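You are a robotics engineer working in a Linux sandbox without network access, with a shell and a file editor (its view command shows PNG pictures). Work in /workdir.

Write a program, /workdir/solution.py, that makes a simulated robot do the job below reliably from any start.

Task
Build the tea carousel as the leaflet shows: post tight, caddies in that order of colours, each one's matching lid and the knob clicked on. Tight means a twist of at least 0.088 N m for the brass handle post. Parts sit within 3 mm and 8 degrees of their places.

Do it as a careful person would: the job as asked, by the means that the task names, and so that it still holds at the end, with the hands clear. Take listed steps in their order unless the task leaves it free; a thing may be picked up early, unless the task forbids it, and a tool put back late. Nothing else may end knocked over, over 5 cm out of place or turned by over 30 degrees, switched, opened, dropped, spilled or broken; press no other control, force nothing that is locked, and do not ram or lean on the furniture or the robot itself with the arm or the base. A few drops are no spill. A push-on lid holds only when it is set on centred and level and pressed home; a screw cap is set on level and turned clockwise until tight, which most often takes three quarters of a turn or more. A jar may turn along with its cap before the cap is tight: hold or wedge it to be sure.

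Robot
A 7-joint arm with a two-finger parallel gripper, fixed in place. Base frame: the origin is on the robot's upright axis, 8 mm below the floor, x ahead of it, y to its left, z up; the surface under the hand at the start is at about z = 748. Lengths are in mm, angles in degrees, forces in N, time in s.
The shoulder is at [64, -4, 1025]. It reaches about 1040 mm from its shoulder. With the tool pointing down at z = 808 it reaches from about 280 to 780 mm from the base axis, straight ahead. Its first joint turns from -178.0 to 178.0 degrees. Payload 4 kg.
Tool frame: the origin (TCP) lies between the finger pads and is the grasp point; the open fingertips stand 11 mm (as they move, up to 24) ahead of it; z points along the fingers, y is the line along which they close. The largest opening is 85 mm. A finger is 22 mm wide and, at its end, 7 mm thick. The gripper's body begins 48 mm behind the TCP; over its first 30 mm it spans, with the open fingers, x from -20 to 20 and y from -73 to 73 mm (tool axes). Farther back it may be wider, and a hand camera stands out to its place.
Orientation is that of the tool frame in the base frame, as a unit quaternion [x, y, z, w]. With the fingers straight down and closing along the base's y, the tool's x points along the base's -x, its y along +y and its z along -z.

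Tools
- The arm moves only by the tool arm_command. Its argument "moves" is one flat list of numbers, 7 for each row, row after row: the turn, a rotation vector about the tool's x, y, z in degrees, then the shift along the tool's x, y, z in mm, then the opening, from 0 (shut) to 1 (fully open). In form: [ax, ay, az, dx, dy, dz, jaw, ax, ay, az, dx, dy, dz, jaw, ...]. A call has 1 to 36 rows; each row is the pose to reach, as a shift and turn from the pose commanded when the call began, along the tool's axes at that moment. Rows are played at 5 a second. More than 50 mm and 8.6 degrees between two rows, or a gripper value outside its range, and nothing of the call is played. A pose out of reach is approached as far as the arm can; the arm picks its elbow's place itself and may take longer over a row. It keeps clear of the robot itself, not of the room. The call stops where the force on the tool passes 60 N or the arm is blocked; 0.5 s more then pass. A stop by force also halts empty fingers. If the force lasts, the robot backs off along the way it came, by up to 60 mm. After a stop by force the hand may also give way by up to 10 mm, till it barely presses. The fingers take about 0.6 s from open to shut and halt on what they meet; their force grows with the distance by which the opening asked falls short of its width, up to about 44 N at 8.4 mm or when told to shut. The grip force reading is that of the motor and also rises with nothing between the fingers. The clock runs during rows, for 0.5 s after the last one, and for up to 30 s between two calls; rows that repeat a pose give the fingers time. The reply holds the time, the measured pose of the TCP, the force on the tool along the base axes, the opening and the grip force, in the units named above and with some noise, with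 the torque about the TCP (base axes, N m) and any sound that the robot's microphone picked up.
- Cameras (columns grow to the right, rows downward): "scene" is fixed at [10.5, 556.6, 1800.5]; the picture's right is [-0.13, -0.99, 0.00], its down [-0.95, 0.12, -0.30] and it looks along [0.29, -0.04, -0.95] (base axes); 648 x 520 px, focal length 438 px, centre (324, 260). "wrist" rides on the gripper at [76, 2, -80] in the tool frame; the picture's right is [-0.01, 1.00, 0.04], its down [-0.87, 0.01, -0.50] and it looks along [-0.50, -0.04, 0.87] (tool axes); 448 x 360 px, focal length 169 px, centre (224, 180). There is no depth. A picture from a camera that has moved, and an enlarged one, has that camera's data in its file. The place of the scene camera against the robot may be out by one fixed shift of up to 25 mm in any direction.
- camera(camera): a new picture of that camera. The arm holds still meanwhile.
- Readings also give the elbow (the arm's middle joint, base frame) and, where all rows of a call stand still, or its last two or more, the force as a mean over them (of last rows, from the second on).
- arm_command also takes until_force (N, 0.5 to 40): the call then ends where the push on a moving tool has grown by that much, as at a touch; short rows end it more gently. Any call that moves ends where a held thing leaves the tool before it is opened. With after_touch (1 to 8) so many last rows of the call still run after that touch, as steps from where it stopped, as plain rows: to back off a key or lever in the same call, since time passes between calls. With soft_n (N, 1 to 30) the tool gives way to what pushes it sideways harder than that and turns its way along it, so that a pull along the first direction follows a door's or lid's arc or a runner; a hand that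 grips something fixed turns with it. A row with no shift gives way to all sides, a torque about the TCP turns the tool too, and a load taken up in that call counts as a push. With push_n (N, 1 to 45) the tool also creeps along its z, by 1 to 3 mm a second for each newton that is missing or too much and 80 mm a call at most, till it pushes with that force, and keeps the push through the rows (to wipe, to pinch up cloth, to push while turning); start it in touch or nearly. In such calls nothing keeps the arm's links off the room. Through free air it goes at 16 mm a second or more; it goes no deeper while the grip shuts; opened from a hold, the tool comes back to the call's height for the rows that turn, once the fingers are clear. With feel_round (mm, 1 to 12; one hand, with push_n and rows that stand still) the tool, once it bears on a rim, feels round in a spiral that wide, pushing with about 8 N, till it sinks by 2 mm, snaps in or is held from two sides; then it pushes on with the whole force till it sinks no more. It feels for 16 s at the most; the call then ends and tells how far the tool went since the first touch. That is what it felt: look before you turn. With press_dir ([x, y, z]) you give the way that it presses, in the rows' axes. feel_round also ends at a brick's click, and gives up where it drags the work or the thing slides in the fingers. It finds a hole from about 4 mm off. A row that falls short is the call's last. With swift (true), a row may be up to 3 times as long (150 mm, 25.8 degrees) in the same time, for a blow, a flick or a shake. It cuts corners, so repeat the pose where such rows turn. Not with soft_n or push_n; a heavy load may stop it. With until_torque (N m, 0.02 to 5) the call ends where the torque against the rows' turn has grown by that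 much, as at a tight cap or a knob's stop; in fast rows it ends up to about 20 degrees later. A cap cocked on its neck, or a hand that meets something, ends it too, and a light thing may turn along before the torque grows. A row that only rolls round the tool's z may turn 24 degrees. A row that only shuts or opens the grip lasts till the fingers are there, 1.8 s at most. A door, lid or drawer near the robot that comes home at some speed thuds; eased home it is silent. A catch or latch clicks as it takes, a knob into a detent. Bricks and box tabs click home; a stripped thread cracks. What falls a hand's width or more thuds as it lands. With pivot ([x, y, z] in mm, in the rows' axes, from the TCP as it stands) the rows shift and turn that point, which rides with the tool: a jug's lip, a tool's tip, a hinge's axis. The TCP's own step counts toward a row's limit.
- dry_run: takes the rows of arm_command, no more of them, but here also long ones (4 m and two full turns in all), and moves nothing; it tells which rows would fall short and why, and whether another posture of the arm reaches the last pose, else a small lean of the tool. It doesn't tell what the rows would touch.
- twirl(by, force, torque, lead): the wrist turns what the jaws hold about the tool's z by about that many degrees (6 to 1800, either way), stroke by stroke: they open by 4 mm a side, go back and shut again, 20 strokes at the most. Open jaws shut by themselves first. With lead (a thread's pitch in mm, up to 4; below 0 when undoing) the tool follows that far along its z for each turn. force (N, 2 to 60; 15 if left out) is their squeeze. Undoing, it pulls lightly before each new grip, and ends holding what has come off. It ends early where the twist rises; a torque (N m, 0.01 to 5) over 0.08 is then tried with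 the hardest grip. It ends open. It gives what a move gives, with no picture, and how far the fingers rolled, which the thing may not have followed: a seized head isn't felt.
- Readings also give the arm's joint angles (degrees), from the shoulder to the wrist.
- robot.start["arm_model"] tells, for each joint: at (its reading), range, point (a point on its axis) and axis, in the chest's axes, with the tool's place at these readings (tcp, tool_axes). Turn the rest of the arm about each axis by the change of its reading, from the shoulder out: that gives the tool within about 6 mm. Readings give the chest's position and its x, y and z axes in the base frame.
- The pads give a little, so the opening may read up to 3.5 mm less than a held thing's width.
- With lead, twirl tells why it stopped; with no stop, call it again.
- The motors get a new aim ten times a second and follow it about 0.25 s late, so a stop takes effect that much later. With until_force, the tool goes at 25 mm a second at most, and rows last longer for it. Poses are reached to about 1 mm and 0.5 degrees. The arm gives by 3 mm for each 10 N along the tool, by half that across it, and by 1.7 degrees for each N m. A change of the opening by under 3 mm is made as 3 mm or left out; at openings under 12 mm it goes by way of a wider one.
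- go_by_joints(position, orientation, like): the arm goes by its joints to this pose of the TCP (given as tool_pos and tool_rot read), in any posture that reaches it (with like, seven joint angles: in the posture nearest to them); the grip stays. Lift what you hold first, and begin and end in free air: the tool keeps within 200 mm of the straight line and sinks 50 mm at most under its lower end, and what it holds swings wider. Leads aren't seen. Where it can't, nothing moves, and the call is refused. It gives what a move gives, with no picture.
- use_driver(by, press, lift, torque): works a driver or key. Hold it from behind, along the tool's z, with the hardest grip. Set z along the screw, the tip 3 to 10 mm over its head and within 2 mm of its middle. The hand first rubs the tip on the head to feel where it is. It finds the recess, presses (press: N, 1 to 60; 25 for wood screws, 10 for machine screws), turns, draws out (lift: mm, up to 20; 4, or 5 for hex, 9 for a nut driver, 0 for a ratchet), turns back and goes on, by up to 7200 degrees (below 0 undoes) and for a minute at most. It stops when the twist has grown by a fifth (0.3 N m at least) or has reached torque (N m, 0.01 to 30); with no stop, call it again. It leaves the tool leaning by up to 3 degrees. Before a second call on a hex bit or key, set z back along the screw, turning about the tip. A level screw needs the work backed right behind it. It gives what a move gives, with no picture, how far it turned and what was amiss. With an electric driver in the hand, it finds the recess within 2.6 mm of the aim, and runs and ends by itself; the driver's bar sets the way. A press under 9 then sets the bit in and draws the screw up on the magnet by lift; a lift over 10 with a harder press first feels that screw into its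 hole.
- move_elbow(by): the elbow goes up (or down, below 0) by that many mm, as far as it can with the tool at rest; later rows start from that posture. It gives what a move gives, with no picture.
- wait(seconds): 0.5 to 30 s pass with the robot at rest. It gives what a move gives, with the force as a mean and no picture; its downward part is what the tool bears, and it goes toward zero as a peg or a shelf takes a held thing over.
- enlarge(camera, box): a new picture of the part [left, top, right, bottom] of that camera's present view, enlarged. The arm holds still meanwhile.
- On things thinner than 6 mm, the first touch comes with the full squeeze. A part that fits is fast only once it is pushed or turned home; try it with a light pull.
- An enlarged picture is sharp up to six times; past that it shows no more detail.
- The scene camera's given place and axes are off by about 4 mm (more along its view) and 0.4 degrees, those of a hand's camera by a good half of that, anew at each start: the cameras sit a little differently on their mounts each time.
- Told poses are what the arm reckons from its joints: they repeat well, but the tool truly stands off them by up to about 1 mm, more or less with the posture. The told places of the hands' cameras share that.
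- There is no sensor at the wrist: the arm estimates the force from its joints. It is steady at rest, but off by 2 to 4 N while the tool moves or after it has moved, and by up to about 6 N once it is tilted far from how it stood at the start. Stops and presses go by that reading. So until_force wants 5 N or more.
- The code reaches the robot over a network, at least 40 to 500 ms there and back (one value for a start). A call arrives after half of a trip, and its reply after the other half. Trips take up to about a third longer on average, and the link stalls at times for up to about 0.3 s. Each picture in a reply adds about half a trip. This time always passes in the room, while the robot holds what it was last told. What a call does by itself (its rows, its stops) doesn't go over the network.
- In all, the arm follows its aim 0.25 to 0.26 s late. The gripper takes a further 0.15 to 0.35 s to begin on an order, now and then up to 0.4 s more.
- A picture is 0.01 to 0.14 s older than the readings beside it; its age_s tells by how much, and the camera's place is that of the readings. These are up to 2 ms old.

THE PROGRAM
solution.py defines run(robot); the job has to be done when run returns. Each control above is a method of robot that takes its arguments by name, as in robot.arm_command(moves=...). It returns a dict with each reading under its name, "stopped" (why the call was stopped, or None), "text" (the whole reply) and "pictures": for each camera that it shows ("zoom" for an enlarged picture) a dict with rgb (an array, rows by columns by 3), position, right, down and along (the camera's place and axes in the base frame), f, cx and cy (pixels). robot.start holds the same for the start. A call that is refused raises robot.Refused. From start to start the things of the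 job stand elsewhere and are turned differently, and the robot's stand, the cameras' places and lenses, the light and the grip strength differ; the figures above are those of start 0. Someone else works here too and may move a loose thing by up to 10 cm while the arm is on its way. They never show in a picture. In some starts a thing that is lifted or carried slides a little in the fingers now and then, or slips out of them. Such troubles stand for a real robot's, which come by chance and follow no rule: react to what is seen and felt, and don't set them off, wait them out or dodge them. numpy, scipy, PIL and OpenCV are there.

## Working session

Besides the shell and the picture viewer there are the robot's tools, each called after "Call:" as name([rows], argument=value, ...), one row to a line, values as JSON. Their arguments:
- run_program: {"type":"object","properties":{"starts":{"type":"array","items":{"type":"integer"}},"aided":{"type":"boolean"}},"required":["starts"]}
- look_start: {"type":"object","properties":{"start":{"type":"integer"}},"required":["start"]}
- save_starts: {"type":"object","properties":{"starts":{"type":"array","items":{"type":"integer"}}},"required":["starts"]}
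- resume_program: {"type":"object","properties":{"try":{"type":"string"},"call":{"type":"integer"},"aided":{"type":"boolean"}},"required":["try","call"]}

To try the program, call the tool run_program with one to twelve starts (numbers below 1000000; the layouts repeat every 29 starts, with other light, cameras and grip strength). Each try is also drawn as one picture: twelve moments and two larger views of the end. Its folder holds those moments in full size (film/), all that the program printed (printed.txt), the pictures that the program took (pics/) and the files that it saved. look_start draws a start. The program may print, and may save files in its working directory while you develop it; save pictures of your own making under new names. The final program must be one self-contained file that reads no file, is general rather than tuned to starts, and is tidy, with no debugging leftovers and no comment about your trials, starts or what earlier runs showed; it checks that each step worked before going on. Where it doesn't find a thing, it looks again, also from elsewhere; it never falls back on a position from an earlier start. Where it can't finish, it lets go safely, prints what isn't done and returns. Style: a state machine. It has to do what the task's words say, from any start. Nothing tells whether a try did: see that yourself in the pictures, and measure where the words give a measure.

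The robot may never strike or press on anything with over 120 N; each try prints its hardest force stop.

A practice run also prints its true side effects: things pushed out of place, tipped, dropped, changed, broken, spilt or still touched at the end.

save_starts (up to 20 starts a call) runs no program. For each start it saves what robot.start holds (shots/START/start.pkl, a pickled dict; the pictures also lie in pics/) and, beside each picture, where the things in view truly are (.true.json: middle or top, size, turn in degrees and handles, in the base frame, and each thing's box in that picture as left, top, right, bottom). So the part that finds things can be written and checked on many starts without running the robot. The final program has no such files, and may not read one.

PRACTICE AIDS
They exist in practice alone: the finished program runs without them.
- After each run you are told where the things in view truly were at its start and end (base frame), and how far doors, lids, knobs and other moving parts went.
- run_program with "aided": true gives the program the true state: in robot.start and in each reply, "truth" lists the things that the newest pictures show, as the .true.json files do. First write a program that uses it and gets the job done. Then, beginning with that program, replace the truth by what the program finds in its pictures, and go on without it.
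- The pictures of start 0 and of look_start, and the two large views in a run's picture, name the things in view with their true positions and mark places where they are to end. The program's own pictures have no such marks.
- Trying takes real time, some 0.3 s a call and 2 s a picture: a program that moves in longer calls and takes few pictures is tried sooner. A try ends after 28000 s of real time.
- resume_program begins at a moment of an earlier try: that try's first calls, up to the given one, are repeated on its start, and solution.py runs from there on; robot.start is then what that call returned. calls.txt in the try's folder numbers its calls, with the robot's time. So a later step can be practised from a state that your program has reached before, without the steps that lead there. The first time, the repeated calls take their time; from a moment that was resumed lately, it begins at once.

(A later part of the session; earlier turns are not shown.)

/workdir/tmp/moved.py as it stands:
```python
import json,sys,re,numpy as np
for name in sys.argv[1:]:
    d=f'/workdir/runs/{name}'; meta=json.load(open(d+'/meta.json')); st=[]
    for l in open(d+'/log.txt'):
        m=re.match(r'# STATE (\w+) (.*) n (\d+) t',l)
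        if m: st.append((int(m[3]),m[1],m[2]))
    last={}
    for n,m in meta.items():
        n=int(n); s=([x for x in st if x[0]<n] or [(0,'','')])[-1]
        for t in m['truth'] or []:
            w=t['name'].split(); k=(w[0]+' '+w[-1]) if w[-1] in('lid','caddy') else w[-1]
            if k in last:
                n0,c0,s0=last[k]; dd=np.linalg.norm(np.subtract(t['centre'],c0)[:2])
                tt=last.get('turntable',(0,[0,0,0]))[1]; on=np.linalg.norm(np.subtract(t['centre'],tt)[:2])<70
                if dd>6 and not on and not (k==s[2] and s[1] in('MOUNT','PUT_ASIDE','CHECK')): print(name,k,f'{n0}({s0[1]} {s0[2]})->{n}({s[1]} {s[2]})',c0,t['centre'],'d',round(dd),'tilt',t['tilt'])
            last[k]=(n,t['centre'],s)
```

Call:
resume_program(try="016_start5", call=409, aided=true)

```text
start 5: the program ran to its end; ended at 1613 s after 329 calls; force stops 0; side effects: tea green lid on the floor; picture: runs/020_start5/film.png
truly, at the start (base frame, mm): marble carousel foot middle [348.0, 578.0, 790.0], turned -180.0 degrees; steel bearing middle [-18.0, 654.0, 754.0], turned -159.0 degrees; wooden turntable middle [151.0, 712.0, 770.0], turned 136.0 degrees; green tea caddy middle [597.0, 297.0, 769.0], turned -100.0 degrees; yellow tea caddy middle [598.0, 429.0, 778.0], turned 59.0 degrees; red tea caddy middle [514.0, 484.0, 778.0], turned 114.0 degrees; blue tea caddy middle [415.0, 340.0, 778.0], turned 101.0 degrees; white tea caddy middle [435.0, 490.0, 778.0], turned 0.0 degrees; black tea caddy middle [652.0, 368.0, 769.0], turned -44.0 degrees; brass handle post middle [88.0, 561.0, 761.0], turned -2.0 degrees; wooden knob middle [107.0, 469.0, 764.0], turned -54.0 degrees; green caddy lid middle [411.0, 213.0, 757.0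], turned -119.0 degrees; yellow caddy lid middle [312.0, 285.0, 757.0], turned 177.0 degrees; red caddy lid middle [378.0, 406.0, 757.0], turned 146.0 degrees; blue caddy lid middle [218.0, 391.0, 757.0], turned 91.0 degrees; white caddy lid middle [524.0, 211.0, 748.0], turned -11.0 degrees
truly, at the end (base frame, mm): wooden turntable middle [354.0, 578.0, 796.0], turned -160.0 degrees; green tea caddy middle [360.0, 622.0, 817.0], turned -149.0 degrees; yellow tea caddy middle [295.0, 612.0, 816.0], turned 76.0 degrees; red tea caddy middle [308.0, 569.0, 817.0], turned 178.0 degrees; blue tea caddy middle [346.0, 529.0, 817.0], turned -124.0 degrees; white tea caddy middle [395.0, 535.0, 816.0], turned -18.0 degrees; black tea caddy middle [398.0, 587.0, 815.0], turned -132.0 degrees; brass handle post middle [353.0, 577.0, 855.0], turned 58.0 degrees; wooden knob middle [353.0, 577.0, 898.0], turned -87.0 degrees; yellow caddy lid middle [358.0, 391.0, 757.0], turned 162.0 degrees; red caddy lid middle [320.0, 583.0, 835.0], turned 44.0 degrees; blue caddy lid middle [219.0, 391.0, 757.0], turned 91.0 degrees; white caddy lid middle [524.0, 211.0, 748.0], turned -11.0 degrees; black caddy lid middle [269.0, 322.0, 757.0], turned 40.0 degrees; tea carousel board middle [264.0, 519.0, 745.0], turned -42.0 degrees; tea carousel leaflet middle [489.0, 752.0, 874.0], turned -42.0 degrees
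['red', 'yellow', 'green', 'black', 'white', 'blue'] [-25.84639153   3.99790239  -8.85534082]
Setback in PICK (yellow lid): the fingers met something beside the yellow lid
Setback in PICK (yellow lid): the fingers met something beside the yellow lid
Setback in PICK (yellow lid): the fingers met something beside the yellow lid
Setback in PICK (yellow lid): the fingers met something beside the yellow lid
Setback in MOUNT (yellow lid): the yellow caddy is not where it was expected
Setback in RECOVER (yellow lid): the carousel is not where it was
Setback in RECOVER (yellow lid): the carousel is not where it was
Not done: yellow lid, green lid, black lid, white lid, blue lid
```

```bash
cd /workdir && tmp/say 020_start5 | cut -c1-150 | grep -v -E '^(CHOOSE|SEARCH)' | tail -n 125; python3 tmp/moved.py 020_start5 | cut -c1-170
```

```text
plan 4.0 (((0.0),1),0,56)
plan 1.7 (((0.0),1),0,56)
plan 4.0 (((0.0),1),0,56)
refit 52 green lid [410.5,213.5,749.1] t0.3 q0.77 e193 d [-0.7,0.2,0.1] |[-0.5,0.5,-0.6] t0
refit 57 green lid [410.3,214.2,774.5] t0.3 q0.72 e143 d [-0.2,0.4,-0.1] |[0.3,0.2,-1.3] t0
PREPARED
RECOVER green lid n 60 t 1076.5 real 165
id 65 g0.72 t0 -> lid [372.1,619.2,751.1] t0.3 q0.00 e-2500 d 0.0 | nothing
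follow 67 turntable [348.6,575.9,775.6] t0.0 q0.47 e463 d [-0.1,1.5,0.4] spin 65.9 |[0.6,0.9,0.1] t0
refit 68 red caddy [296.8,602.1,783.1] t0.4 q0.70 e200 d [0.2,0.8,-0.0] |[-0.0,1.1,0.1] t0
refit 69 FAILED yellow caddy
refit 71 yellow caddy [344.4,634.1,783.4] t0.3 q0.40 e98 d [-0.1,0.5,0.3] |[-0.5,1.1,0.4] t0
refit 72 green caddy [396.5,608.7,783.2] t0.3 q0.61 e246 d [-0.1,0.4,0.1] |[-0.4,0.6,0.2] t0
refit 73 black caddy [400.7,550.9,783.4] t0.3 q0.63 e214 d [0.1,0.3,0.3] |[-0.2,0.8,0.4] t0
refit 74 white caddy [352.9,518.4,783.5] t0.2 q0.56 e214 d [0.2,0.2,0.5] |[-0.0,0.4,0.5] t0
refit 75 blue caddy [300.4,543.7,783.3] t0.4 q0.73 e321 d [-0.2,0.1,0.2] |[-0.4,0.7,0.3] t0
id 91 g0.73 t1 -> yellow lid [271.7,523.8,750.2] t0.7 q0.64 e137 d 35.2 |[0.6,-0.3,0.4] t0
PICK red lid n 91 t 1119.2 real 202
plan inf None
plan 11.9 (((-37.5),0),53,56)
plan 3.9 (((0.0),1),0,56)
plan 1.5 (((90.0),0),0,56)
plan 12.2 (((-37.5),0),52,56)
refit 93 red lid [203.1,600.1,771.6] t90.9 q0.65 e146 d [0.6,-0.1,-0.7] |[0.1,-0.4,0.5] t90
refit 97 red lid [204.3,599.6,796.7] t91.2 q0.79 e123 d [0.5,-0.0,-0.2] |[1.2,0.1,-0.5] t90
PUT_ASIDE red lid n 97 t 1140.1 real 216
id 105 g0.79 t0 -> red lid [198.4,635.0,749.5] t0.6 q0.71 e172 d 8.1 |[-0.5,1.0,-0.3] t0
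PICK red lid n 105 t 1162.3 real 247
plan 4.0 (((0.0),1),1,56)
refit 107 red lid [199.2,633.9,749.4] t0.3 q0.75 e186 d [0.8,-1.1,-0.2] |[0.2,-0.1,-0.4] t0
refit 112 red lid [199.6,633.8,774.0] t0.1 q0.69 e136 d [0.2,-0.3,0.1] |[0.6,-0.2,-0.7] t0
MOUNT red lid n 112 t 1182.4 real 263
refit 114 red lid [296.1,600.5,857.9] t0.1 q0.62 e113 d [-0.4,-0.1,0.6] |[0.1,-0.5,0.1] t0
refit 114 red caddy [297.4,600.3,783.3] t0.1 q0.62 e178 d [0.8,-1.0,0.2] |[0.4,-0.7,0.3] t0
CHECK red lid n 120 t 1197.0 real 282
follow 122 turntable [349.4,574.7,775.3] t0.0 q0.55 e606 d [0.9,-1.3,-0.3] spin -0.3 |[1.4,-0.3,-0.2] t0
refit 123 red lid [297.7,601.1,831.2] t0.0 q0.58 e124 d [0.2,0.8,1.8] |[0.7,0.1,-0.5] t0
PRESS red lid n 123 t 1200.1 real 286
follow 140 turntable [349.5,573.8,775.2] t0.0 q0.53 e603 d [0.1,-0.8,-0.1] spin -3.1 |[0.5,-1.2,-0.3] t0
TURN yellow lid n 140 t 1229.0 real 355
follow 147 turntable [349.0,575.2,775.0] t0.0 q0.54 e616 d [-0.5,1.4,-0.1] spin -14.2 |[1.0,0.2,-0.4] t0
PICK yellow lid n 147 t 1252.0 real 411
plan inf None
plan 12.1 (((52.5),3),53,56)
plan 4.1 (((0.0),1),0,56)
refit 149 yellow lid [271.7,524.3,749.5] t0.3 q0.77 e175 d [-0.0,0.5,-0.7] |[0.7,0.3,-0.3] t0
SETBACK PICK yellow lid the fingers met something beside the yellow lid
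RECOVER yellow lid n 152 t 1270.0 real 436
id 157 g0.77 t0 -> yellow lid [271.6,523.8,749.6] t0.4 q0.68 e143 d 0.5 |[0.6,-0.2,-0.2] t0
follow 159 turntable [350.0,575.2,775.3] t0.0 q0.54 e578 d [1.0,-0.0,0.3] spin -1.5 |[1.0,0.2,-0.2] t0
refit 160 yellow caddy [310.0,616.3,783.4] t0.3 q0.62 e240 d [0.8,0.1,0.6] |[0.9,0.2,0.4] t0
refit 161 green caddy [366.0,631.4,783.5] t0.2 q0.32 e44 d [0.9,0.3,0.7] |[1.9,0.2,0.5] t0
refit 162 black caddy [406.5,589.8,783.2] t0.4 q0.68 e134 d [0.5,-0.2,0.4] |[1.4,0.6,0.2] t0
refit 163 white caddy [390.9,533.3,783.1] t0.3 q0.59 e218 d [0.1,-0.8,0.4] |[0.8,0.2,0.2] t0
refit 164 blue caddy [335.1,519.9,783.1] t0.4 q0.77 e342 d [0.3,0.6,0.3] |[0.9,-0.2,0.1] t0
PICK yellow lid n 176 t 1298.2 real 466
plan inf None
plan 15.0 (((52.5),3),53,56)
plan 4.1 (((0.0),1),0,56)
refit 178 yellow lid [271.7,524.2,749.6] t0.3 q0.77 e177 d [0.1,0.4,0.0] |[0.7,0.2,-0.2] t0
SETBACK PICK yellow lid the fingers met something beside the yellow lid
RECOVER yellow lid n 181 t 1318.8 real 490
id 186 g0.77 t0 -> yellow lid [271.4,524.2,749.7] t0.4 q0.67 e141 d 0.3 |[0.4,0.1,-0.0] t0
follow 188 turntable [349.8,574.9,775.1] t0.0 q0.53 e637 d [-0.2,-0.3,-0.2] spin -0.9 |[0.8,-0.1,-0.3] t0
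refit 189 yellow caddy [310.2,616.7,783.4] t0.2 q0.62 e252 d [0.6,0.1,0.8] |[1.2,0.6,0.4] t0
refit 190 green caddy [366.6,630.8,783.1] t0.1 q0.30 e36 d [0.8,0.3,0.5] |[1.6,-0.2,0.2] t0
refit 191 black caddy [405.9,588.5,783.0] t0.3 q0.56 e40 d [-0.0,-0.4,0.4] |[1.0,0.4,-0.0] t0
refit 192 white caddy [389.7,532.4,783.2] t0.2 q0.62 e244 d [-0.2,-0.8,0.6] |[0.6,0.4,0.2] t0
refit 193 blue caddy [334.2,519.8,783.1] t0.2 q0.79 e362 d [0.4,0.5,0.5] |[0.1,-0.2,0.1] t0
PICK yellow lid n 205 t 1347.7 real 520
plan inf None
plan 17.7 (((52.5),3),53,56)
plan 4.1 (((0.0),1),0,56)
refit 208 yellow lid [271.8,524.3,749.5] t0.3 q0.77 e175 d [0.4,0.1,-0.2] |[0.9,0.2,-0.2] t0
SETBACK PICK yellow lid the fingers met something beside the yellow lid
RECOVER yellow lid n 213 t 1372.9 real 563
id 218 g0.77 t0 -> yellow lid [271.4,524.0,749.8] t0.2 q0.68 e144 d 0.5 |[0.4,-0.0,0.0] t0
follow 220 turntable [350.0,574.8,775.2] t0.0 q0.54 e654 d [0.2,-0.1,0.1] spin -3.3 |[1.0,-0.2,-0.3] t0
refit 221 yellow caddy [312.9,618.8,783.4] t0.2 q0.62 e251 d [0.6,0.0,0.7] |[0.8,-0.3,0.4] t0
refit 222 green caddy [370.1,629.7,783.1] t0.1 q0.30 e35 d [0.9,0.2,0.5] |[2.0,-0.4,0.2] t0
refit 223 black caddy [406.4,585.2,782.8] t0.4 q0.65 e52 d [-0.4,-0.3,0.1] |[1.5,-1.0,-0.2] t0
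refit 224 white caddy [387.4,530.1,783.1] t0.3 q0.62 e241 d [-0.3,-0.8,0.5] |[1.3,-1.0,0.1] t0
refit 225 blue caddy [331.3,520.4,783.2] t0.2 q0.76 e343 d [0.5,0.2,0.5] |[1.2,-0.6,0.2] t0
TURN yellow lid n 237 t 1401.5 real 592
follow 245 turntable [350.0,575.0,775.4] t0.0 q0.50 e535 d [0.1,0.1,0.2] spin -11.4 |[1.0,-0.0,-0.1] t0
PICK yellow lid n 245 t 1424.2 real 627
plan inf None
plan 20.5 (((52.5),3),53,56)
plan 4.1 (((0.0),1),0,56)
refit 247 yellow lid [271.8,524.2,749.5] t0.2 q0.77 e174 d [0.3,0.2,-0.3] |[0.8,0.2,-0.3] t0
SETBACK PICK yellow lid the fingers met something beside the yellow lid
RECOVER yellow lid n 250 t 1443.4 real 652
id 255 g0.77 t0 -> yellow lid [271.6,523.9,749.5] t0.3 q0.68 e146 d 0.4 |[0.6,-0.2,-0.2] t0
follow 257 turntable [350.6,574.8,775.4] t0.0 q0.55 e612 d [0.6,-0.2,0.0] spin -1.3 |[1.6,-0.2,-0.1] t0
refit 258 yellow caddy [308.2,613.6,783.4] t0.2 q0.63 e248 d [0.6,0.0,0.6] |[1.2,-0.5,0.4] t0
refit 259 green caddy [363.6,631.6,783.4] t0.3 q0.32 e46 d [0.8,0.3,0.6] |[1.5,-0.5,0.4] t0
refit 260 black caddy [405.4,592.1,783.1] t0.3 q0.62 e125 d [-0.2,-0.4,0.3] |[1.4,-0.0,0.1] t0
refit 261 white caddy [393.2,535.1,783.1] t0.3 q0.62 e233 d [-0.4,-0.8,0.2] |[1.1,-0.9,0.1] t0
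refit 262 blue caddy [339.0,518.4,783.2] t0.3 q0.77 e349 d [0.5,0.3,0.3] |[0.9,-0.6,0.2] t0
PICK yellow lid n 274 t 1472.2 real 683
plan inf None
plan 23.4 (((52.5),3),53,56)
plan 4.1 (((0.0),1),0,56)
refit 277 yellow lid [271.7,524.4,749.6] t0.3 q0.77 e175 d [0.0,0.6,0.1] |[0.7,0.4,-0.1] t0
refit 283 yellow lid [272.2,524.1,774.4] t0.1 q0.55 e79 d [0.0,-0.1,0.1] |[1.2,0.1,-0.4] t0
PUT_ASIDE yellow lid n 283 t 1499.7 real 724
id 291 g0.55 t0 -> yellow lid [358.7,392.1,749.8] t0.6 q0.70 e169 d 1.5 |[0.8,1.0,0.0] t0
PICK yellow lid n 291 t 1527.9 real 768
plan 4.1 (((0.0),1),1,56)
plan 1.6 (((0.0),1),1,56)
plan 4.1 (((0.0),1),0,56)
refit 293 yellow lid [358.3,392.0,749.4] t0.4 q0.73 e176 d [-0.5,-0.1,-0.4] |[0.3,0.9,-0.4] t0
refit 298 yellow lid [358.8,392.4,774.6] t0.4 q0.72 e141 d [1.0,0.3,0.5] |[0.9,0.4,-0.2] t0
MOUNT yellow lid n 298 t 1545.0 real 783
refit 300 yellow lid [307.3,613.9,856.9] t0.1 q0.70 e133 d [-0.0,0.1,0.2] |[0.3,-0.1,0.1] t0
refit 300 FAILED yellow caddy
SETBACK MOUNT yellow lid the yellow caddy is not where it was expected
RECOVER yellow lid n 300 t 1553.1 real 793
id 310 g0.70 t0 -> yellow lid [359.0,390.9,749.4] t0.3 q0.74 e181 d 0.5 |[0.9,-0.1,-0.3] t0
SETBACK RECOVER yellow lid the carousel is not where it was
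RECOVER yellow lid n 315 t 1585.0 real 832
id 320 g0.74 t0 -> yellow lid [359.1,390.7,749.3] t0.3 q0.74 e182 d 0.3 |[1.1,-0.3,-0.4] t0
SETBACK RECOVER yellow lid the carousel is not where it was
RETIRE yellow lid n 325 t 1604.3 real 847
END real 851
020_start5 yellow lid 45(PUT_ASIDE yellow lid)->52(PICK green lid) [241.0, 504.0, 757.0] [271.0, 524.0, 757.0] d 36 tilt 0
020_start5 green lid 283(PICK yellow lid)->291(PUT_ASIDE yellow lid) [349.0, 629.0, 853.0] [938.0, 440.0, 8.0] d 619 tilt 180
020_start5 yellow lid 300(MOUNT yellow lid)->310(RECOVER yellow lid) [307.0, 614.0, 864.0] [358.0, 391.0, 757.0] d 229 tilt 0
```

```bash
cd /workdir && ls && wc -l src/*.py && ls runs 2>/dev/null | tail -20
```

```text
build.py
exp
pics
runs
shots
solution.py
src
start0
tmp
   136 src/a_base.py
   134 src/b_arm.py
   248 src/c_shapes.py
   174 src/d_view.py
   144 src/d_zfind.py
    59 src/e_eye.py
   116 src/f_leaflet.py
   180 src/g_bench.py
   217 src/h_plan.py
   180 src/i_hand.py
   308 src/j_look.py
   389 src/k_job.py
  2285 total
015_start1
015_start2
015_start4
015_start6
015_start7
016_start0
016_start10
016_start11
016_start12
016_start15
016_start2
016_start3
016_start5
016_start7
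016_start8
016_start9
017_start8
018_start8
019_start5
020_start5
```

```bash
cd /workdir && cat src/a_base.py src/b_arm.py
```

```text
"""Builds the tea carousel: a state machine that looks, grips, sets and checks part by part.

Lengths are in mm, angles in degrees, forces in N; places are in the robot's base frame.
"""
from collections import Counter
from copy import copy
from dataclasses import dataclass, replace
from enum import Enum, auto
from functools import lru_cache, reduce
from itertools import product

import cv2
import numpy as np
from scipy import ndimage
from scipy.optimize import least_squares, linear_sum_assignment
from scipy.spatial.transform import Rotation

UP = np.array([0.0, 0.0, 1.0])


class Setback(Exception):
    """A step did not work out; the state machine may look again and repeat it."""


# ---------------------------------------------------------------- geometry

def unit(v):
    v = np.asarray(v, float)
    return v / np.maximum(np.linalg.norm(v, axis=-1, keepdims=True), 1e-12)


def length(v):
    return float(np.linalg.norm(v))


def flat(v):
    return np.array([v[0], v[1], 0.0])


def wrap(angle):
    return (angle + 180.0) % 360.0 - 180.0


def compass(angle):
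    """The level unit vector(s) at this azimuth."""
    a = np.radians(angle)
    return np.stack([np.cos(a), np.sin(a), np.zeros_like(a)], -1)


def azimuth(v):
    return float(np.degrees(np.arctan2(v[1], v[0])))


def angle_between(a, b):
    return float(np.degrees(np.arccos(np.clip(unit(a) @ unit(b), -1, 1))))


def turn(vector):
    """The rotation matrix of a rotation vector in degrees."""
    return cv2.Rodrigues(np.radians(np.asarray(vector, float)))[0]


def turn_vector(matrix):
    return Rotation.from_matrix(matrix).as_rotvec(degrees=True)


def swing(a, b):
    """The shortest rotation vector that takes direction a to direction b."""
    axis = np.cross(a, b)
    if length(axis) < 1e-9:
        axis = across(a)[0]
    return unit(axis) * angle_between(a, b)


def across(axis):
    """Two unit vectors that make a right-handed frame with this axis."""
    seed = np.array([1.0, 0, 0]) if abs(axis[2]) > 0.7 else UP
    first = unit(seed - axis * (seed @ axis))
    return first, np.cross(axis, first)


@dataclass
class Pose:
    """A frame: its origin and the matrix whose columns are its axes."""
    p: np.ndarray
    R: np.ndarray

    def outward(self, points):
        return np.asarray(points, float) @ self.R.T + self.p

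    def inward(self, points):
        return (np.asarray(points, float) - self.p) @ self.R

    def __matmul__(self, other):
        return Pose(self.outward(other.p), self.R @ other.R)

    def inverse(self):
        return Pose(-self.p @ self.R, self.R.T)

    def shifted(self, by):
        return Pose(self.p + by, self.R)

    def raised(self, by):
        return self.shifted(UP * by)

    def at_height(self, z):
        return self.raised(z - self.p[2])

    def turned(self, vector, about):
        R = turn(vector)
        return Pose(about + R @ (self.p - about), R @ self.R)


def attitude(heading, lean=(0.0, 0.0, 0.0)):
    """Tool axes: fingers down, the camera's side toward heading, then leant by a rotation vector."""
    x = compass(heading)
    return turn(lean) @ np.column_stack([x, np.cross(-UP, x), -UP])


def heading_and_lean(R):
    lean = swing(-UP, R[:, 2])
    return azimuth(turn(-lean) @ R[:, 0]), lean



def cheapest(options, surcharge):
    """Of (cost, option) pairs, the one that costs least with its surcharge, which is only reckoned where needed."""
    best = np.inf, None
    for cost, option in sorted(options, key=lambda pair: pair[0]):
        if cost >= best[0]:
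            break
        cost += surcharge(option)
        if cost < best[0]:
            best = cost, option
    return best

# ---------------------------------------------------------------- the arm

FULL_OPENING = 85.0
ROW_SHIFT, ROW_TURN, MOST_ROWS = 45.0, 8.0, 36


class Arm:
    """Moves of the tool in the base frame, and a reckoning of what the arm can reach."""

    def __init__(self, robot):
        self.robot = robot
        self.clicked = False
        self.note(robot.start)
        self.jaw = min(self.width, FULL_OPENING)
        model = robot.start["arm_model"]
        points = np.array(model["point"]) + robot.start["chest position"]
        tcp = np.array(model["tcp"]) + robot.start["chest position"]
        self.shoulder = np.array([points[0][0], points[0][1], points[1][2]])
        self.upper = length(points[3] - points[1])
        self.fore = length(points[5] - points[3])
        self.hand = length(tcp - points[5])

    def note(self, reading):
        self.reading = reading
        self.pose = Pose(np.array(reading["tool_pos"], float), Rotation.from_quat(reading["tool_rot"]).as_matrix())
        self.width = float(reading["gripper_width"])
        self.force = np.array(reading.get("mean force", reading["force"]), float)
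        self.twist = float(reading["moment"][2])
        self.roll = float(reading["joint angles"][6])
        sounds = " ".join(line for line in reading.get("text", "").splitlines() if line.startswith("heard"))
        self.clicked |= "snap" in sounds or "click" in sounds

    def call(self, control, **arguments):
        self.note(getattr(self.robot, control)(**arguments))
        return self.reading["stopped"]

    def bearing(self, point):
        return azimuth(point - self.shoulder)

    def wrist(self, pose):
        return pose.p - pose.R[:, 2] * self.hand

    def within_reach(self, pose):
        """The pose, drawn in toward the shoulder as far as the arm's length demands."""
        to_wrist = self.wrist(pose) - self.shoulder
        most = np.sqrt(max((self.upper + self.fore - 3.0) ** 2 - to_wrist[2] ** 2, 1.0))
        return pose.shifted(-unit(flat(to_wrist)) * max(0.0, length(flat(to_wrist)) - most))

    def joints(self, pose):
        """Rough joint angles for this pose with the elbow up, or None where it is too far."""
        to_wrist = self.wrist(pose) - self.shoulder
        span = length(to_wrist)
        if not abs(self.upper - self.fore) < span < self.upper + self.fore:
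            return None
        out = unit(flat(to_wrist))
        side = np.array([-out[1], out[0], 0.0])
        at_shoulder = np.arccos((self.upper ** 2 + span ** 2 - self.fore ** 2) / (2 * self.upper * span))
        at_elbow = np.arccos((span ** 2 - self.upper ** 2 - self.fore ** 2) / (2 * self.upper * self.fore))
        pitch = np.arccos(to_wrist[2] / span) - at_shoulder
        forearm = out * np.sin(pitch + at_elbow) + UP * np.cos(pitch + at_elbow)
        under = out * np.cos(pitch + at_elbow) - UP * np.sin(pitch + at_elbow)
        x, y, z = pose.R.T
        twist = np.arctan2(z @ side, z @ under)
        hinge = side * np.cos(twist) - under * np.sin(twist)
        bend = np.arccos(np.clip(z @ forearm, -1, 1))
        roll = np.arctan2(x @ hinge, -y @ hinge)
        return np.degrees([np.arctan2(out[1], out[0]), pitch, 0.0, at_elbow, -twist, bend, roll])

    def strain(self, pose):
        """0 for an easy pose, more near the arm's limits, infinite beyond them."""
        q = self.joints(pose)
        if q is None or not (13 < q[3] < 138 and 12 < q[5] < 112 and abs(q[4]) < 140 and abs(q[6]) < 153):
            return np.inf
        return (max(0, 35 - q[3]) / 15 + max(0, 30 - q[5]) / 15 + max(0, q[5] - 100) / 15
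                + max(0, abs(q[4]) - 90) / 40 + max(0, abs(q[6]) - 125) / 25)

    def between(self, a, b, shift=ROW_SHIFT, spin=ROW_TURN):
        """Poses from a (left out) to b on a straight line, never rolling through the wrist's stop."""
        (head_a, lean_a), (head_b, lean_b) = heading_and_lean(a.R), heading_and_lean(b.R)
        roll = wrap(head_b - head_a)

        def path(shares):
            return [self.within_reach(Pose(a.p + (b.p - a.p) * t,
                                           attitude(head_a + roll * t, lean_a + (lean_b - lean_a) * t)))
                    for t in shares]

        wrist = np.unwrap([q[6] for q in map(self.joints, path(np.linspace(0, 1, 13))) if q is not None], period=360)
        if len(wrist) and abs(wrist[-1]) > 180:
            roll -= 360 * np.sign(wrist[-1])
        tipped = length(lean_b - lean_a)
        rows = max(length(b.p - a.p) / shift, (np.hypot(roll, tipped) + 0.4 * min(abs(roll), tipped)) / spin)
        steps = [0.3] if rows <= 0.3 else [0.3, 0.3] if rows <= 0.6 else [0.4, *[1.0] * int(np.ceil(rows - 0.8)), 0.4]
        return path(np.cumsum(steps) / np.sum(steps))

    def move(self, *goals, shift=ROW_SHIFT, spin=ROW_TURN, opening=None, **options):
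        """Goes through these poses and takes the new opening past the first; gives the reason of a stop, or None."""
        steps, last = [], self.pose
        for goal in goals:
            steps += [(pose, self.jaw) for pose in self.between(last, goal, shift, spin)]
            last, self.jaw = goal, self.jaw if opening is None else min(opening, FULL_OPENING)
        steps += [(last, self.jaw)] * 2
        for first in range(0, len(steps) - 1, MOST_ROWS - 1):
            moves = [float(v) for pose, jaw in steps[first:first + MOST_ROWS]
                     for v in (*turn_vector(self.pose.R.T @ pose.R), *self.pose.inward(pose.p), jaw / FULL_OPENING)]
            stopped = self.call("arm_command", moves=moves, **options)
            if stopped:
                return stopped
        return None

    def go(self, *goals, **options):
        """A move through free air, which has to arrive."""
        stopped = self.move(*goals, **options)
        if not stopped and not self.is_at(goals[-1], 1.5):
            stopped = self.move(goals[-1])
        if stopped or not self.is_at(goals[-1], 4.0):
            raise Setback(stopped or "the arm fell short of its aim")

    def is_at(self, pose, tolerance):
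        return max(length(pose.p - self.pose.p), length(turn_vector(self.pose.R.T @ pose.R))) < tolerance

    def stay(self, count=2, **options):
        return self.call("arm_command", moves=[0, 0, 0, 0, 0, 0, self.jaw / FULL_OPENING] * count, **options)

    def set_jaw(self, opening):
        self.jaw = float(np.clip(opening, 0, FULL_OPENING))
        return self.stay(3)

    def roll_by(self, angle, advance=0.0, step=22.0):
        """Rolls about the tool's own axis, clockwise as seen from the wrist, and goes along it meanwhile."""
        count = int(abs(angle) / step) + 1
        moves = [float(v) for t in np.arange(1, count + 1) / count
                 for v in (0, 0, angle * t, 0, 0, advance * t, self.jaw / FULL_OPENING)]
        return self.call("arm_command", moves=moves)
```

```bash
cd /workdir && cat src/k_job.py
```

```text
# ---------------------------------------------------------------- the state machine

class State(Enum):
    MEASURE = auto()    # find the foot, the kit's size and the cameras' errors
    READ = auto()       # read the order of colours off the leaflet
    SURVEY = auto()     # find the parts
    SEARCH = auto()     # find the parts that have moved or are still missing
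    CHOOSE = auto()     # decide what is to be done next
    TURN = auto()       # turn the turntable till the next ring is handy
    PICK = auto()
    FREE = auto()       # make room round a part that cannot be gripped
    PUT_ASIDE = auto()  # put the held part on the board, to make room or to grip it anew
    MOUNT = auto()
    CHECK = auto()      # see that the part sits in its place
    SCREW = auto()
    PRESS = auto()
    RECOVER = auto()    # after a setback: free the hand and look again
    REVIEW = auto()     # look the finished carousel over
    RETIRE = auto()     # let go, take the hand away and report
    END = auto()


MOST_TRIES = 7
MOUNTING_LEAN = 32.0
DETOUR = 2.0  # what it costs to put a part down and grip it anew
EASY_REACH = 680.0  # from the shoulder's axis, for an upright tool over the post


def is_near(part, other):
    return length(part.middle - other.middle) < 3 and angle_between(part.axis, other.axis) < 5


class Job:
    """Each state has a method of its name, which gives the next state or raises a Setback."""

    def __init__(self, robot):
        self.robot = robot
        self.arm = Arm(robot)
        self.eye = HandCamera(self.arm)
        self.bench = Bench()
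        self.planner = Planner(self.arm, self.eye, self.bench)
        self.hand = Hand(self.arm, self.planner, self.bench)
        self.lookout = Lookout(self.hand, self.eye)
        self.carousel = None
        self.site = None      # where the foot is to stand
        self.name = "foot"    # the part in work
        self.goals = []       # where it may be put aside; none if it is to be mounted
        self.done = []
        self.tries = Counter()
        self.failed_grips = []
        self.vain_searches = 0

    def run(self):
        state = State.MEASURE
        while state is not State.END:
            try:
                state = getattr(self, state.name.lower())()
            except (Setback, self.robot.Refused) as setback:
                print(f"Setback in {state.name} ({self.name}): {setback}")
                self.tries[self.name] += 1
                state = State.RECOVER if self.tries[self.name] < MOST_TRIES else State.RETIRE

    def count(self, what, most):
        self.tries[self.name, what] += 1
        if self.tries[self.name, what] > most:
            raise Setback(f"no headway with {what}")

    def measure(self):
        self.lookout.measure_kit(thorough=self.tries["foot"] > 1)
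        return State.READ

    def read(self):
        self.name = "leaflet"
        self.carousel = Carousel(self.bench, self.lookout.read_leaflet())
        print("Colours, clockwise from above:", ", ".join(self.carousel.colours))
        return State.SURVEY

    def survey(self):
        self.lookout.find_missing(thorough=False)
        return State.SEARCH

    def search(self):
        self.lookout.find_moved()
        self.lookout.find_missing(thorough=self.vain_searches > 0)
        return State.CHOOSE

    def choose(self):
        carousel = self.carousel
        self.name, self.goals = next((name for name in carousel.steps if name not in self.done), None), []
        if self.name is None:
            return State.REVIEW
        if "foot" not in self.bench.parts:
            self.name = "foot"
        if self.name not in self.bench.parts:
            self.vain_searches += 1
            return State.SEARCH if self.vain_searches < 3 else State.RETIRE
        self.vain_searches = 0
        if self.name in carousel.mounted:
            return State.CHECK
        self.site = carousel.anchor.pose.p
        if "turntable" not in carousel.mounted:
            self.make_room()
        elif kind_of(self.name) in ("caddy", "lid"):
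            if not carousel.riders():
                carousel.spin(60 * round(wrap(self.ring_heading() - 110) / -60))
            if self.turn_needed():
                return State.TURN
        return State.PICK

    def make_room(self):
        """Turns first to parts that the turntable would cover, and then to a foot that stands too far off."""
        foot = self.bench.parts["foot"]
        away = flat(foot.pose.p - self.arm.shoulder)
        if length(away) > EASY_REACH + 8 and self.name == "bearing":
            self.site = foot.pose.p - unit(away) * (length(away) - EASY_REACH + 5)
            self.name, self.goals = "foot", [foot.at(Pose(self.site, foot.pose.R))]
        rim = SHAPES["turntable"].radius * foot.size
        for part in self.bench.others("turntable", "bearing", *self.carousel.mounted):
            if np.linalg.norm((part.hull() - self.site)[:, :2], axis=1).min() < rim + 6:
                self.name, self.goals = part.name, self.waiting_places(part)

    def waiting_places(self, part, axes=()):
        """The part on free spots of the board, as it rests or with these axes, in which x is the way from the robot."""
        places, axes = [], axes or ([UP] if part.tilt < 40 else lying_axes(part))
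        for spot, axis in product(self.bench.free_spots(part, self.arm.shoulder, self.site), axes):
            axis = turn(UP * self.arm.bearing(spot)) @ axis
            places.append(part.at(Pose(spot, np.column_stack([*across(axis), axis]))).resting(axis, spot))
        return places

    def ring_heading(self):
        """Which way the ring in work lies from the post; 0 is straight away from the robot."""
        centre = self.carousel.anchor.pose.p
        return wrap(azimuth(self.carousel.seat(self.name).pose.p - centre) - self.arm.bearing(centre))

    def turn_needed(self):
        """The least turn of the turntable that brings the ring in work within easy reach."""
        centre, seat = self.carousel.anchor.pose.p, self.carousel.seat(self.name)
        out = unit(flat(seat.pose.p - centre))
        tools = [Pose(flat(seat.pose.p) + UP * (centre[2] + 75), attitude(azimuth(out), np.cross(UP, out) * lean))
                 for lean in (0, 10)]

        def trouble(angle):
            poses = [tool.turned(UP * angle, centre) for tool in tools]
            return max(self.planner.effort(pose) + self.bench.crowding(pose, 55, self.bench.parts) for pose in poses)

        troubles = {angle: trouble(angle) for angle in range(-190, 191, 10)}
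        if troubles[0] < min(troubles.values()) + 0.5:
            return 0
        return min(range(-180, 181, 10), key=lambda a: max(troubles[a - 10], troubles[a + 10]) + abs(a) / 150)

    def turn(self):
        self.count("turning", 6)
        angle = self.turn_needed()
        arc = next(filter(None, (self.planner.stroke(self.carousel, np.clip(angle, -most, most))
                                 for most in (90, 60, 30))), None)
        if arc is None:
            raise Setback("the turntable cannot be turned")
        self.hand.sweep(arc)
        self.carousel.spin(wrap(azimuth(arc[-1].R[:, 0]) - azimuth(arc[0].R[:, 0])) - 4 * np.sign(angle))
        self.lookout.follow(self.carousel)
        return State.CHOOSE

    def plan_grip(self, part):
        """A grip that gets the part to its goal or, where that is much easier, into a better posture on a free spot."""
        if self.goals:
            return self.planner.transfer(part, self.goals, failed=self.failed_grips)[1]
        aim = [self.carousel.seat(part.name)], MOUNTING_LEAN
        best, grip = self.planner.transfer(part, *aim, self.failed_grips)
        detours = [] if part.kind == "turntable" else [[UP]] if part.tilt < 40 else [[UP], lying_axes(part)]
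        for count, axes in enumerate(detours, 1):
            goals = self.waiting_places(part, axes)
            if goals and best > DETOUR * count + 2:
                cost, other = self.planner.transfer(part, goals, failed=self.failed_grips)
                if other:
                    goal = self.planner.landing(part, other, goals)[1][0]
                    self.bench.add(goal)
                    cost = max(cost, min(self.planner.transfer(goal, *aim)[0], 15)) + DETOUR * count
                    self.bench.add(part)
                if cost < best:
                    best, grip, self.goals = cost, other, goals
            aim = goals, MOST_LEAN
        return grip

    def pick(self):
        self.count("picking", 3 * MOST_TRIES)
        part = self.bench.parts[self.name]
        grip = self.plan_grip(part)
        if grip is None:
            return State.FREE
        rise = max(part.hull()[:, 2].max() + 20, self.bench.level + 70) - grip.tips()[:, 2].min()
        self.hand.travel(self.arm.within_reach(grip.tool.shifted(grip.way_out * rise)), grip.opening)
        shift, lean = (1.2, 0.4) if part.tilt < 4 else ((1.2, 1.2, 0.2), 2)
        seen = self.lookout.glance(part, shift, lean, 1)
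        self.bench.add(seen)
        if not is_near(seen, part):
            return State.CHOOSE
        grip.tool = grip.tool.turned(swing(part.axis, seen.axis), part.middle).shifted(seen.middle - part.middle)
        self.failed_grips.append(grip)
        self.hand.take(seen, grip)
        self.failed_grips.clear()
        taken = self.hand.held
        self.lookout.find_held()
        if taken.middle[2] - self.hand.held.middle[2] > 6:
            raise Setback(f"the {part.name} slid in the fingers")
        return State.PUT_ASIDE if self.goals else State.MOUNT

    def free(self):
        """Turns to the part's nearest loose neighbour or, with none to be moved, drags the part into more room."""
        part = self.bench.parts[self.name]
        gaps = {other: other.distance(part.hull()).min() for other in self.bench.loose() if other is not part}
        for other in sorted(gaps, key=gaps.get):
            if gaps[other] < 50 and self.planner.transfer(other, self.waiting_places(other))[1]:
                self.name, self.goals = other.name, self.waiting_places(other)
                return State.PICK
        stroke = self.planner.drag(part, self.site)
        if stroke is None:
            raise Setback(f"there is no way to get at the {part.name}")
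        self.hand.sweep(stroke)
        self.bench.add(part.at(part.pose.shifted((stroke[-1].p - stroke[0].p) / 2)))
        self.look_again()
        return State.CHOOSE

    def put_aside(self):
        self.put_down(self.goals)
        self.look_again()
        return State.CHOOSE

    def put_down(self, goals):
        """Sets the held part on the bench, at the best of these goals."""
        hand = self.hand
        _, way = self.planner.landing(hand.held, hand.grip, goals)
        if way is None:
            raise Setback(f"there is no place for the {hand.load.name} as it sits in the fingers")
        goal, tool = way
        hand.travel(tool.raised(35))
        if hand.feel_down(tool.raised(-BOARD_THICKNESS - 4)) > BOARD_THICKNESS + 10:
            self.lookout.find_held()
            if hand.held.lowest > self.bench.level + 6:
                self.bench.blocked.append(goal.middle)
                raise Setback(f"something is in the way of the {goal.name}")
        hand.let_go()

    def look_again(self):
        """Renews what is known of the loose part in work."""
        if self.name in self.bench.parts and self.name not in self.carousel.mounted[1:]:
            self.lookout.register(self.bench.parts.pop(self.name))

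    def mount(self):
        hand, joint, seat = self.hand, JOINTS[kind_of(self.name)], self.carousel.seat(self.name)
        self.count("mounting", 2 * MOST_TRIES)
        _, way = self.planner.landing(hand.held, hand.grip, [seat], MOUNTING_LEAN + 8)
        if way is None:
            raise Setback(f"the {self.name} has shifted in the fingers")
        hand.travel(way[1].raised(joint.entry * seat.size + 18))
        carried = hand.held
        view = self.lookout.find_held(also=[seat])
        if not is_near(hand.held, carried):
            return State.MOUNT
        if self.name != "turntable":
            base = self.lookout.refit(self.carousel.base(self.name), view, (1.2, 1.2, 0.6), 0.3, 1.5)
            seat = self.carousel.seat(self.name, base)
        self.arm.clicked = False
        hand.slide_on(seat, joint)
        hand.let_go()
        self.carousel.mounted.append(self.name)
        return State.CHECK

    def is_seated(self, name):
        """Whether a picture from where the hand is shows the part in its place."""
        seat = self.carousel.seat(name)
        try:
            part = self.lookout.glance(seat, 1.2, 1.5, 1)
        except Setback:
            return False
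        off = part.pose.p - seat.pose.p - UP * JOINTS[seat.kind].proud * (name not in self.done)
        return length(off) < 3 and part.tilt < 5

    def verify(self, name):
        """Whether the part sits in its place, as seen from here or else from one of two other sides."""
        sights = []
        while not self.is_seated(name):
            if len(sights) == 2:
                return False
            self.hand.travel(self.planner.viewpoint(self.carousel.seat(name), sights) or self.arm.pose, FULL_OPENING)
            sights.append(self.eye.place(self.arm.pose).R[:, 2])
        return True

    def redo(self, name, why):
        """Counts a mounted part as loose again."""
        self.name = name
        self.carousel.mounted.remove(name)
        self.done = [other for other in self.done if other != name]
        raise Setback(f"the {name} {why}")

    def check(self):
        self.lookout.follow(self.carousel)
        if not self.verify(self.name):
            self.redo(self.name, "does not sit in its place")
        if self.name == "post":
            return State.SCREW
        return State.PRESS if JOINTS[kind_of(self.name)].proud else self.tick_off()

    def tick_off(self):
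        self.done.append(self.name)
        return State.CHOOSE

    def screw(self):
        """Turns the post till the foot and the turntable go along with it, and then tightens it."""
        for _ in range(9):
            self.hand.screw_stroke(self.bench.parts["post"])
            if self.turntable_went_along():
                break
        twist = self.hand.tighten(self.bench.parts["post"])
        self.hand.draw_off(self.bench.parts["post"].top[2])
        if twist < 1.5 * TIGHT:
            raise Setback(f"the post took a twist of only {twist:.2f} N m")
        print(f"The post took a twist of {twist:.2f} N m.")
        self.lookout.follow(self.carousel)
        return self.tick_off()

    def turntable_went_along(self):
        before = self.carousel.anchor
        view, around = self.eye.picture(before.hull(), 5), self.bench.around(before)
        after = max((try_fit(before.at(before.pose.turned(UP * angle, before.pose.p)), view, around, 1.0, 0.2, 5)
                     for angle in (0, -15, -30, -45)), key=evidence)
        turned = wrap(azimuth(after.pose.R[:, 0]) - azimuth(before.pose.R[:, 0]))
        self.carousel.spin(turned)
        return abs(wrap(6 * turned)) / 6 > 5

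    def press(self):
        for _ in range(2):
            if not self.arm.clicked:
                self.hand.press_home(self.bench.parts[self.name])
                self.lookout.follow(self.carousel)
        if not self.arm.clicked:
            self.redo(self.name, "did not click on")
        return self.tick_off()

    def free_hand(self):
        """Puts down what the hand holds, as it lies in the fingers, and brings the hand up."""
        hand = self.hand
        self.arm.stay(4)
        if hand.has_hold and length(flat(hand.held.middle - hand.origin.middle)) < 12:
            hand.feel_down(self.arm.pose.raised(hand.origin.lowest - hand.held.lowest - 4))
            hand.let_go()
        elif hand.has_hold:
            self.arm.move(self.arm.within_reach(self.arm.pose.raised(20)), shift=10)
            self.put_down(self.waiting_places(hand.held, [UP, *lying_axes(hand.held), -UP]))
        else:
            if hand.load:
                self.bench.add(hand.held.resting(hand.held.axis, flat(hand.held.middle) + UP * self.bench.level))
            hand.load = None
            hand.draw_off(max(self.arm.pose.p[2], self.bench.level + 70))

    def recover(self):
        self.free_hand()
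        if self.carousel is None:
            return State.READ if self.bench.parts else State.MEASURE
        self.look_again()
        if "foot" in self.bench.parts:
            self.lookout.follow(self.carousel)
        for rider in self.carousel.riders():
            if f"{rider.colour} lid" not in self.carousel.mounted and not self.verify(rider.name):
                self.redo(rider.name, "has left its ring")
        return State.SEARCH

    def review(self):
        self.name = "carousel"
        self.lookout.follow(self.carousel)
        self.done = [name for name in self.done if kind_of(name) not in ("knob", "lid") or self.verify(name)]
        return State.RETIRE

    def retire(self):
        arm, hand = self.arm, self.hand
        try:
            self.free_hand()
        except (Setback, self.robot.Refused):
            arm.move(arm.pose.at_height(self.bench.level), shift=4, until_force=TOUCH)
            hand.draw_off(arm.pose.p[2] + 40)
        arm.move(arm.within_reach(arm.pose.at_height(max(arm.pose.p[2], self.bench.level + 300))))
        steps = self.carousel.steps if self.carousel else ["the whole carousel"]
        undone = [name for name in steps if name not in self.done]
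        print("Not done: " + ", ".join(undone) if undone else "The carousel is built.")
        return State.END


def run(robot):
    Job(robot).run()
```

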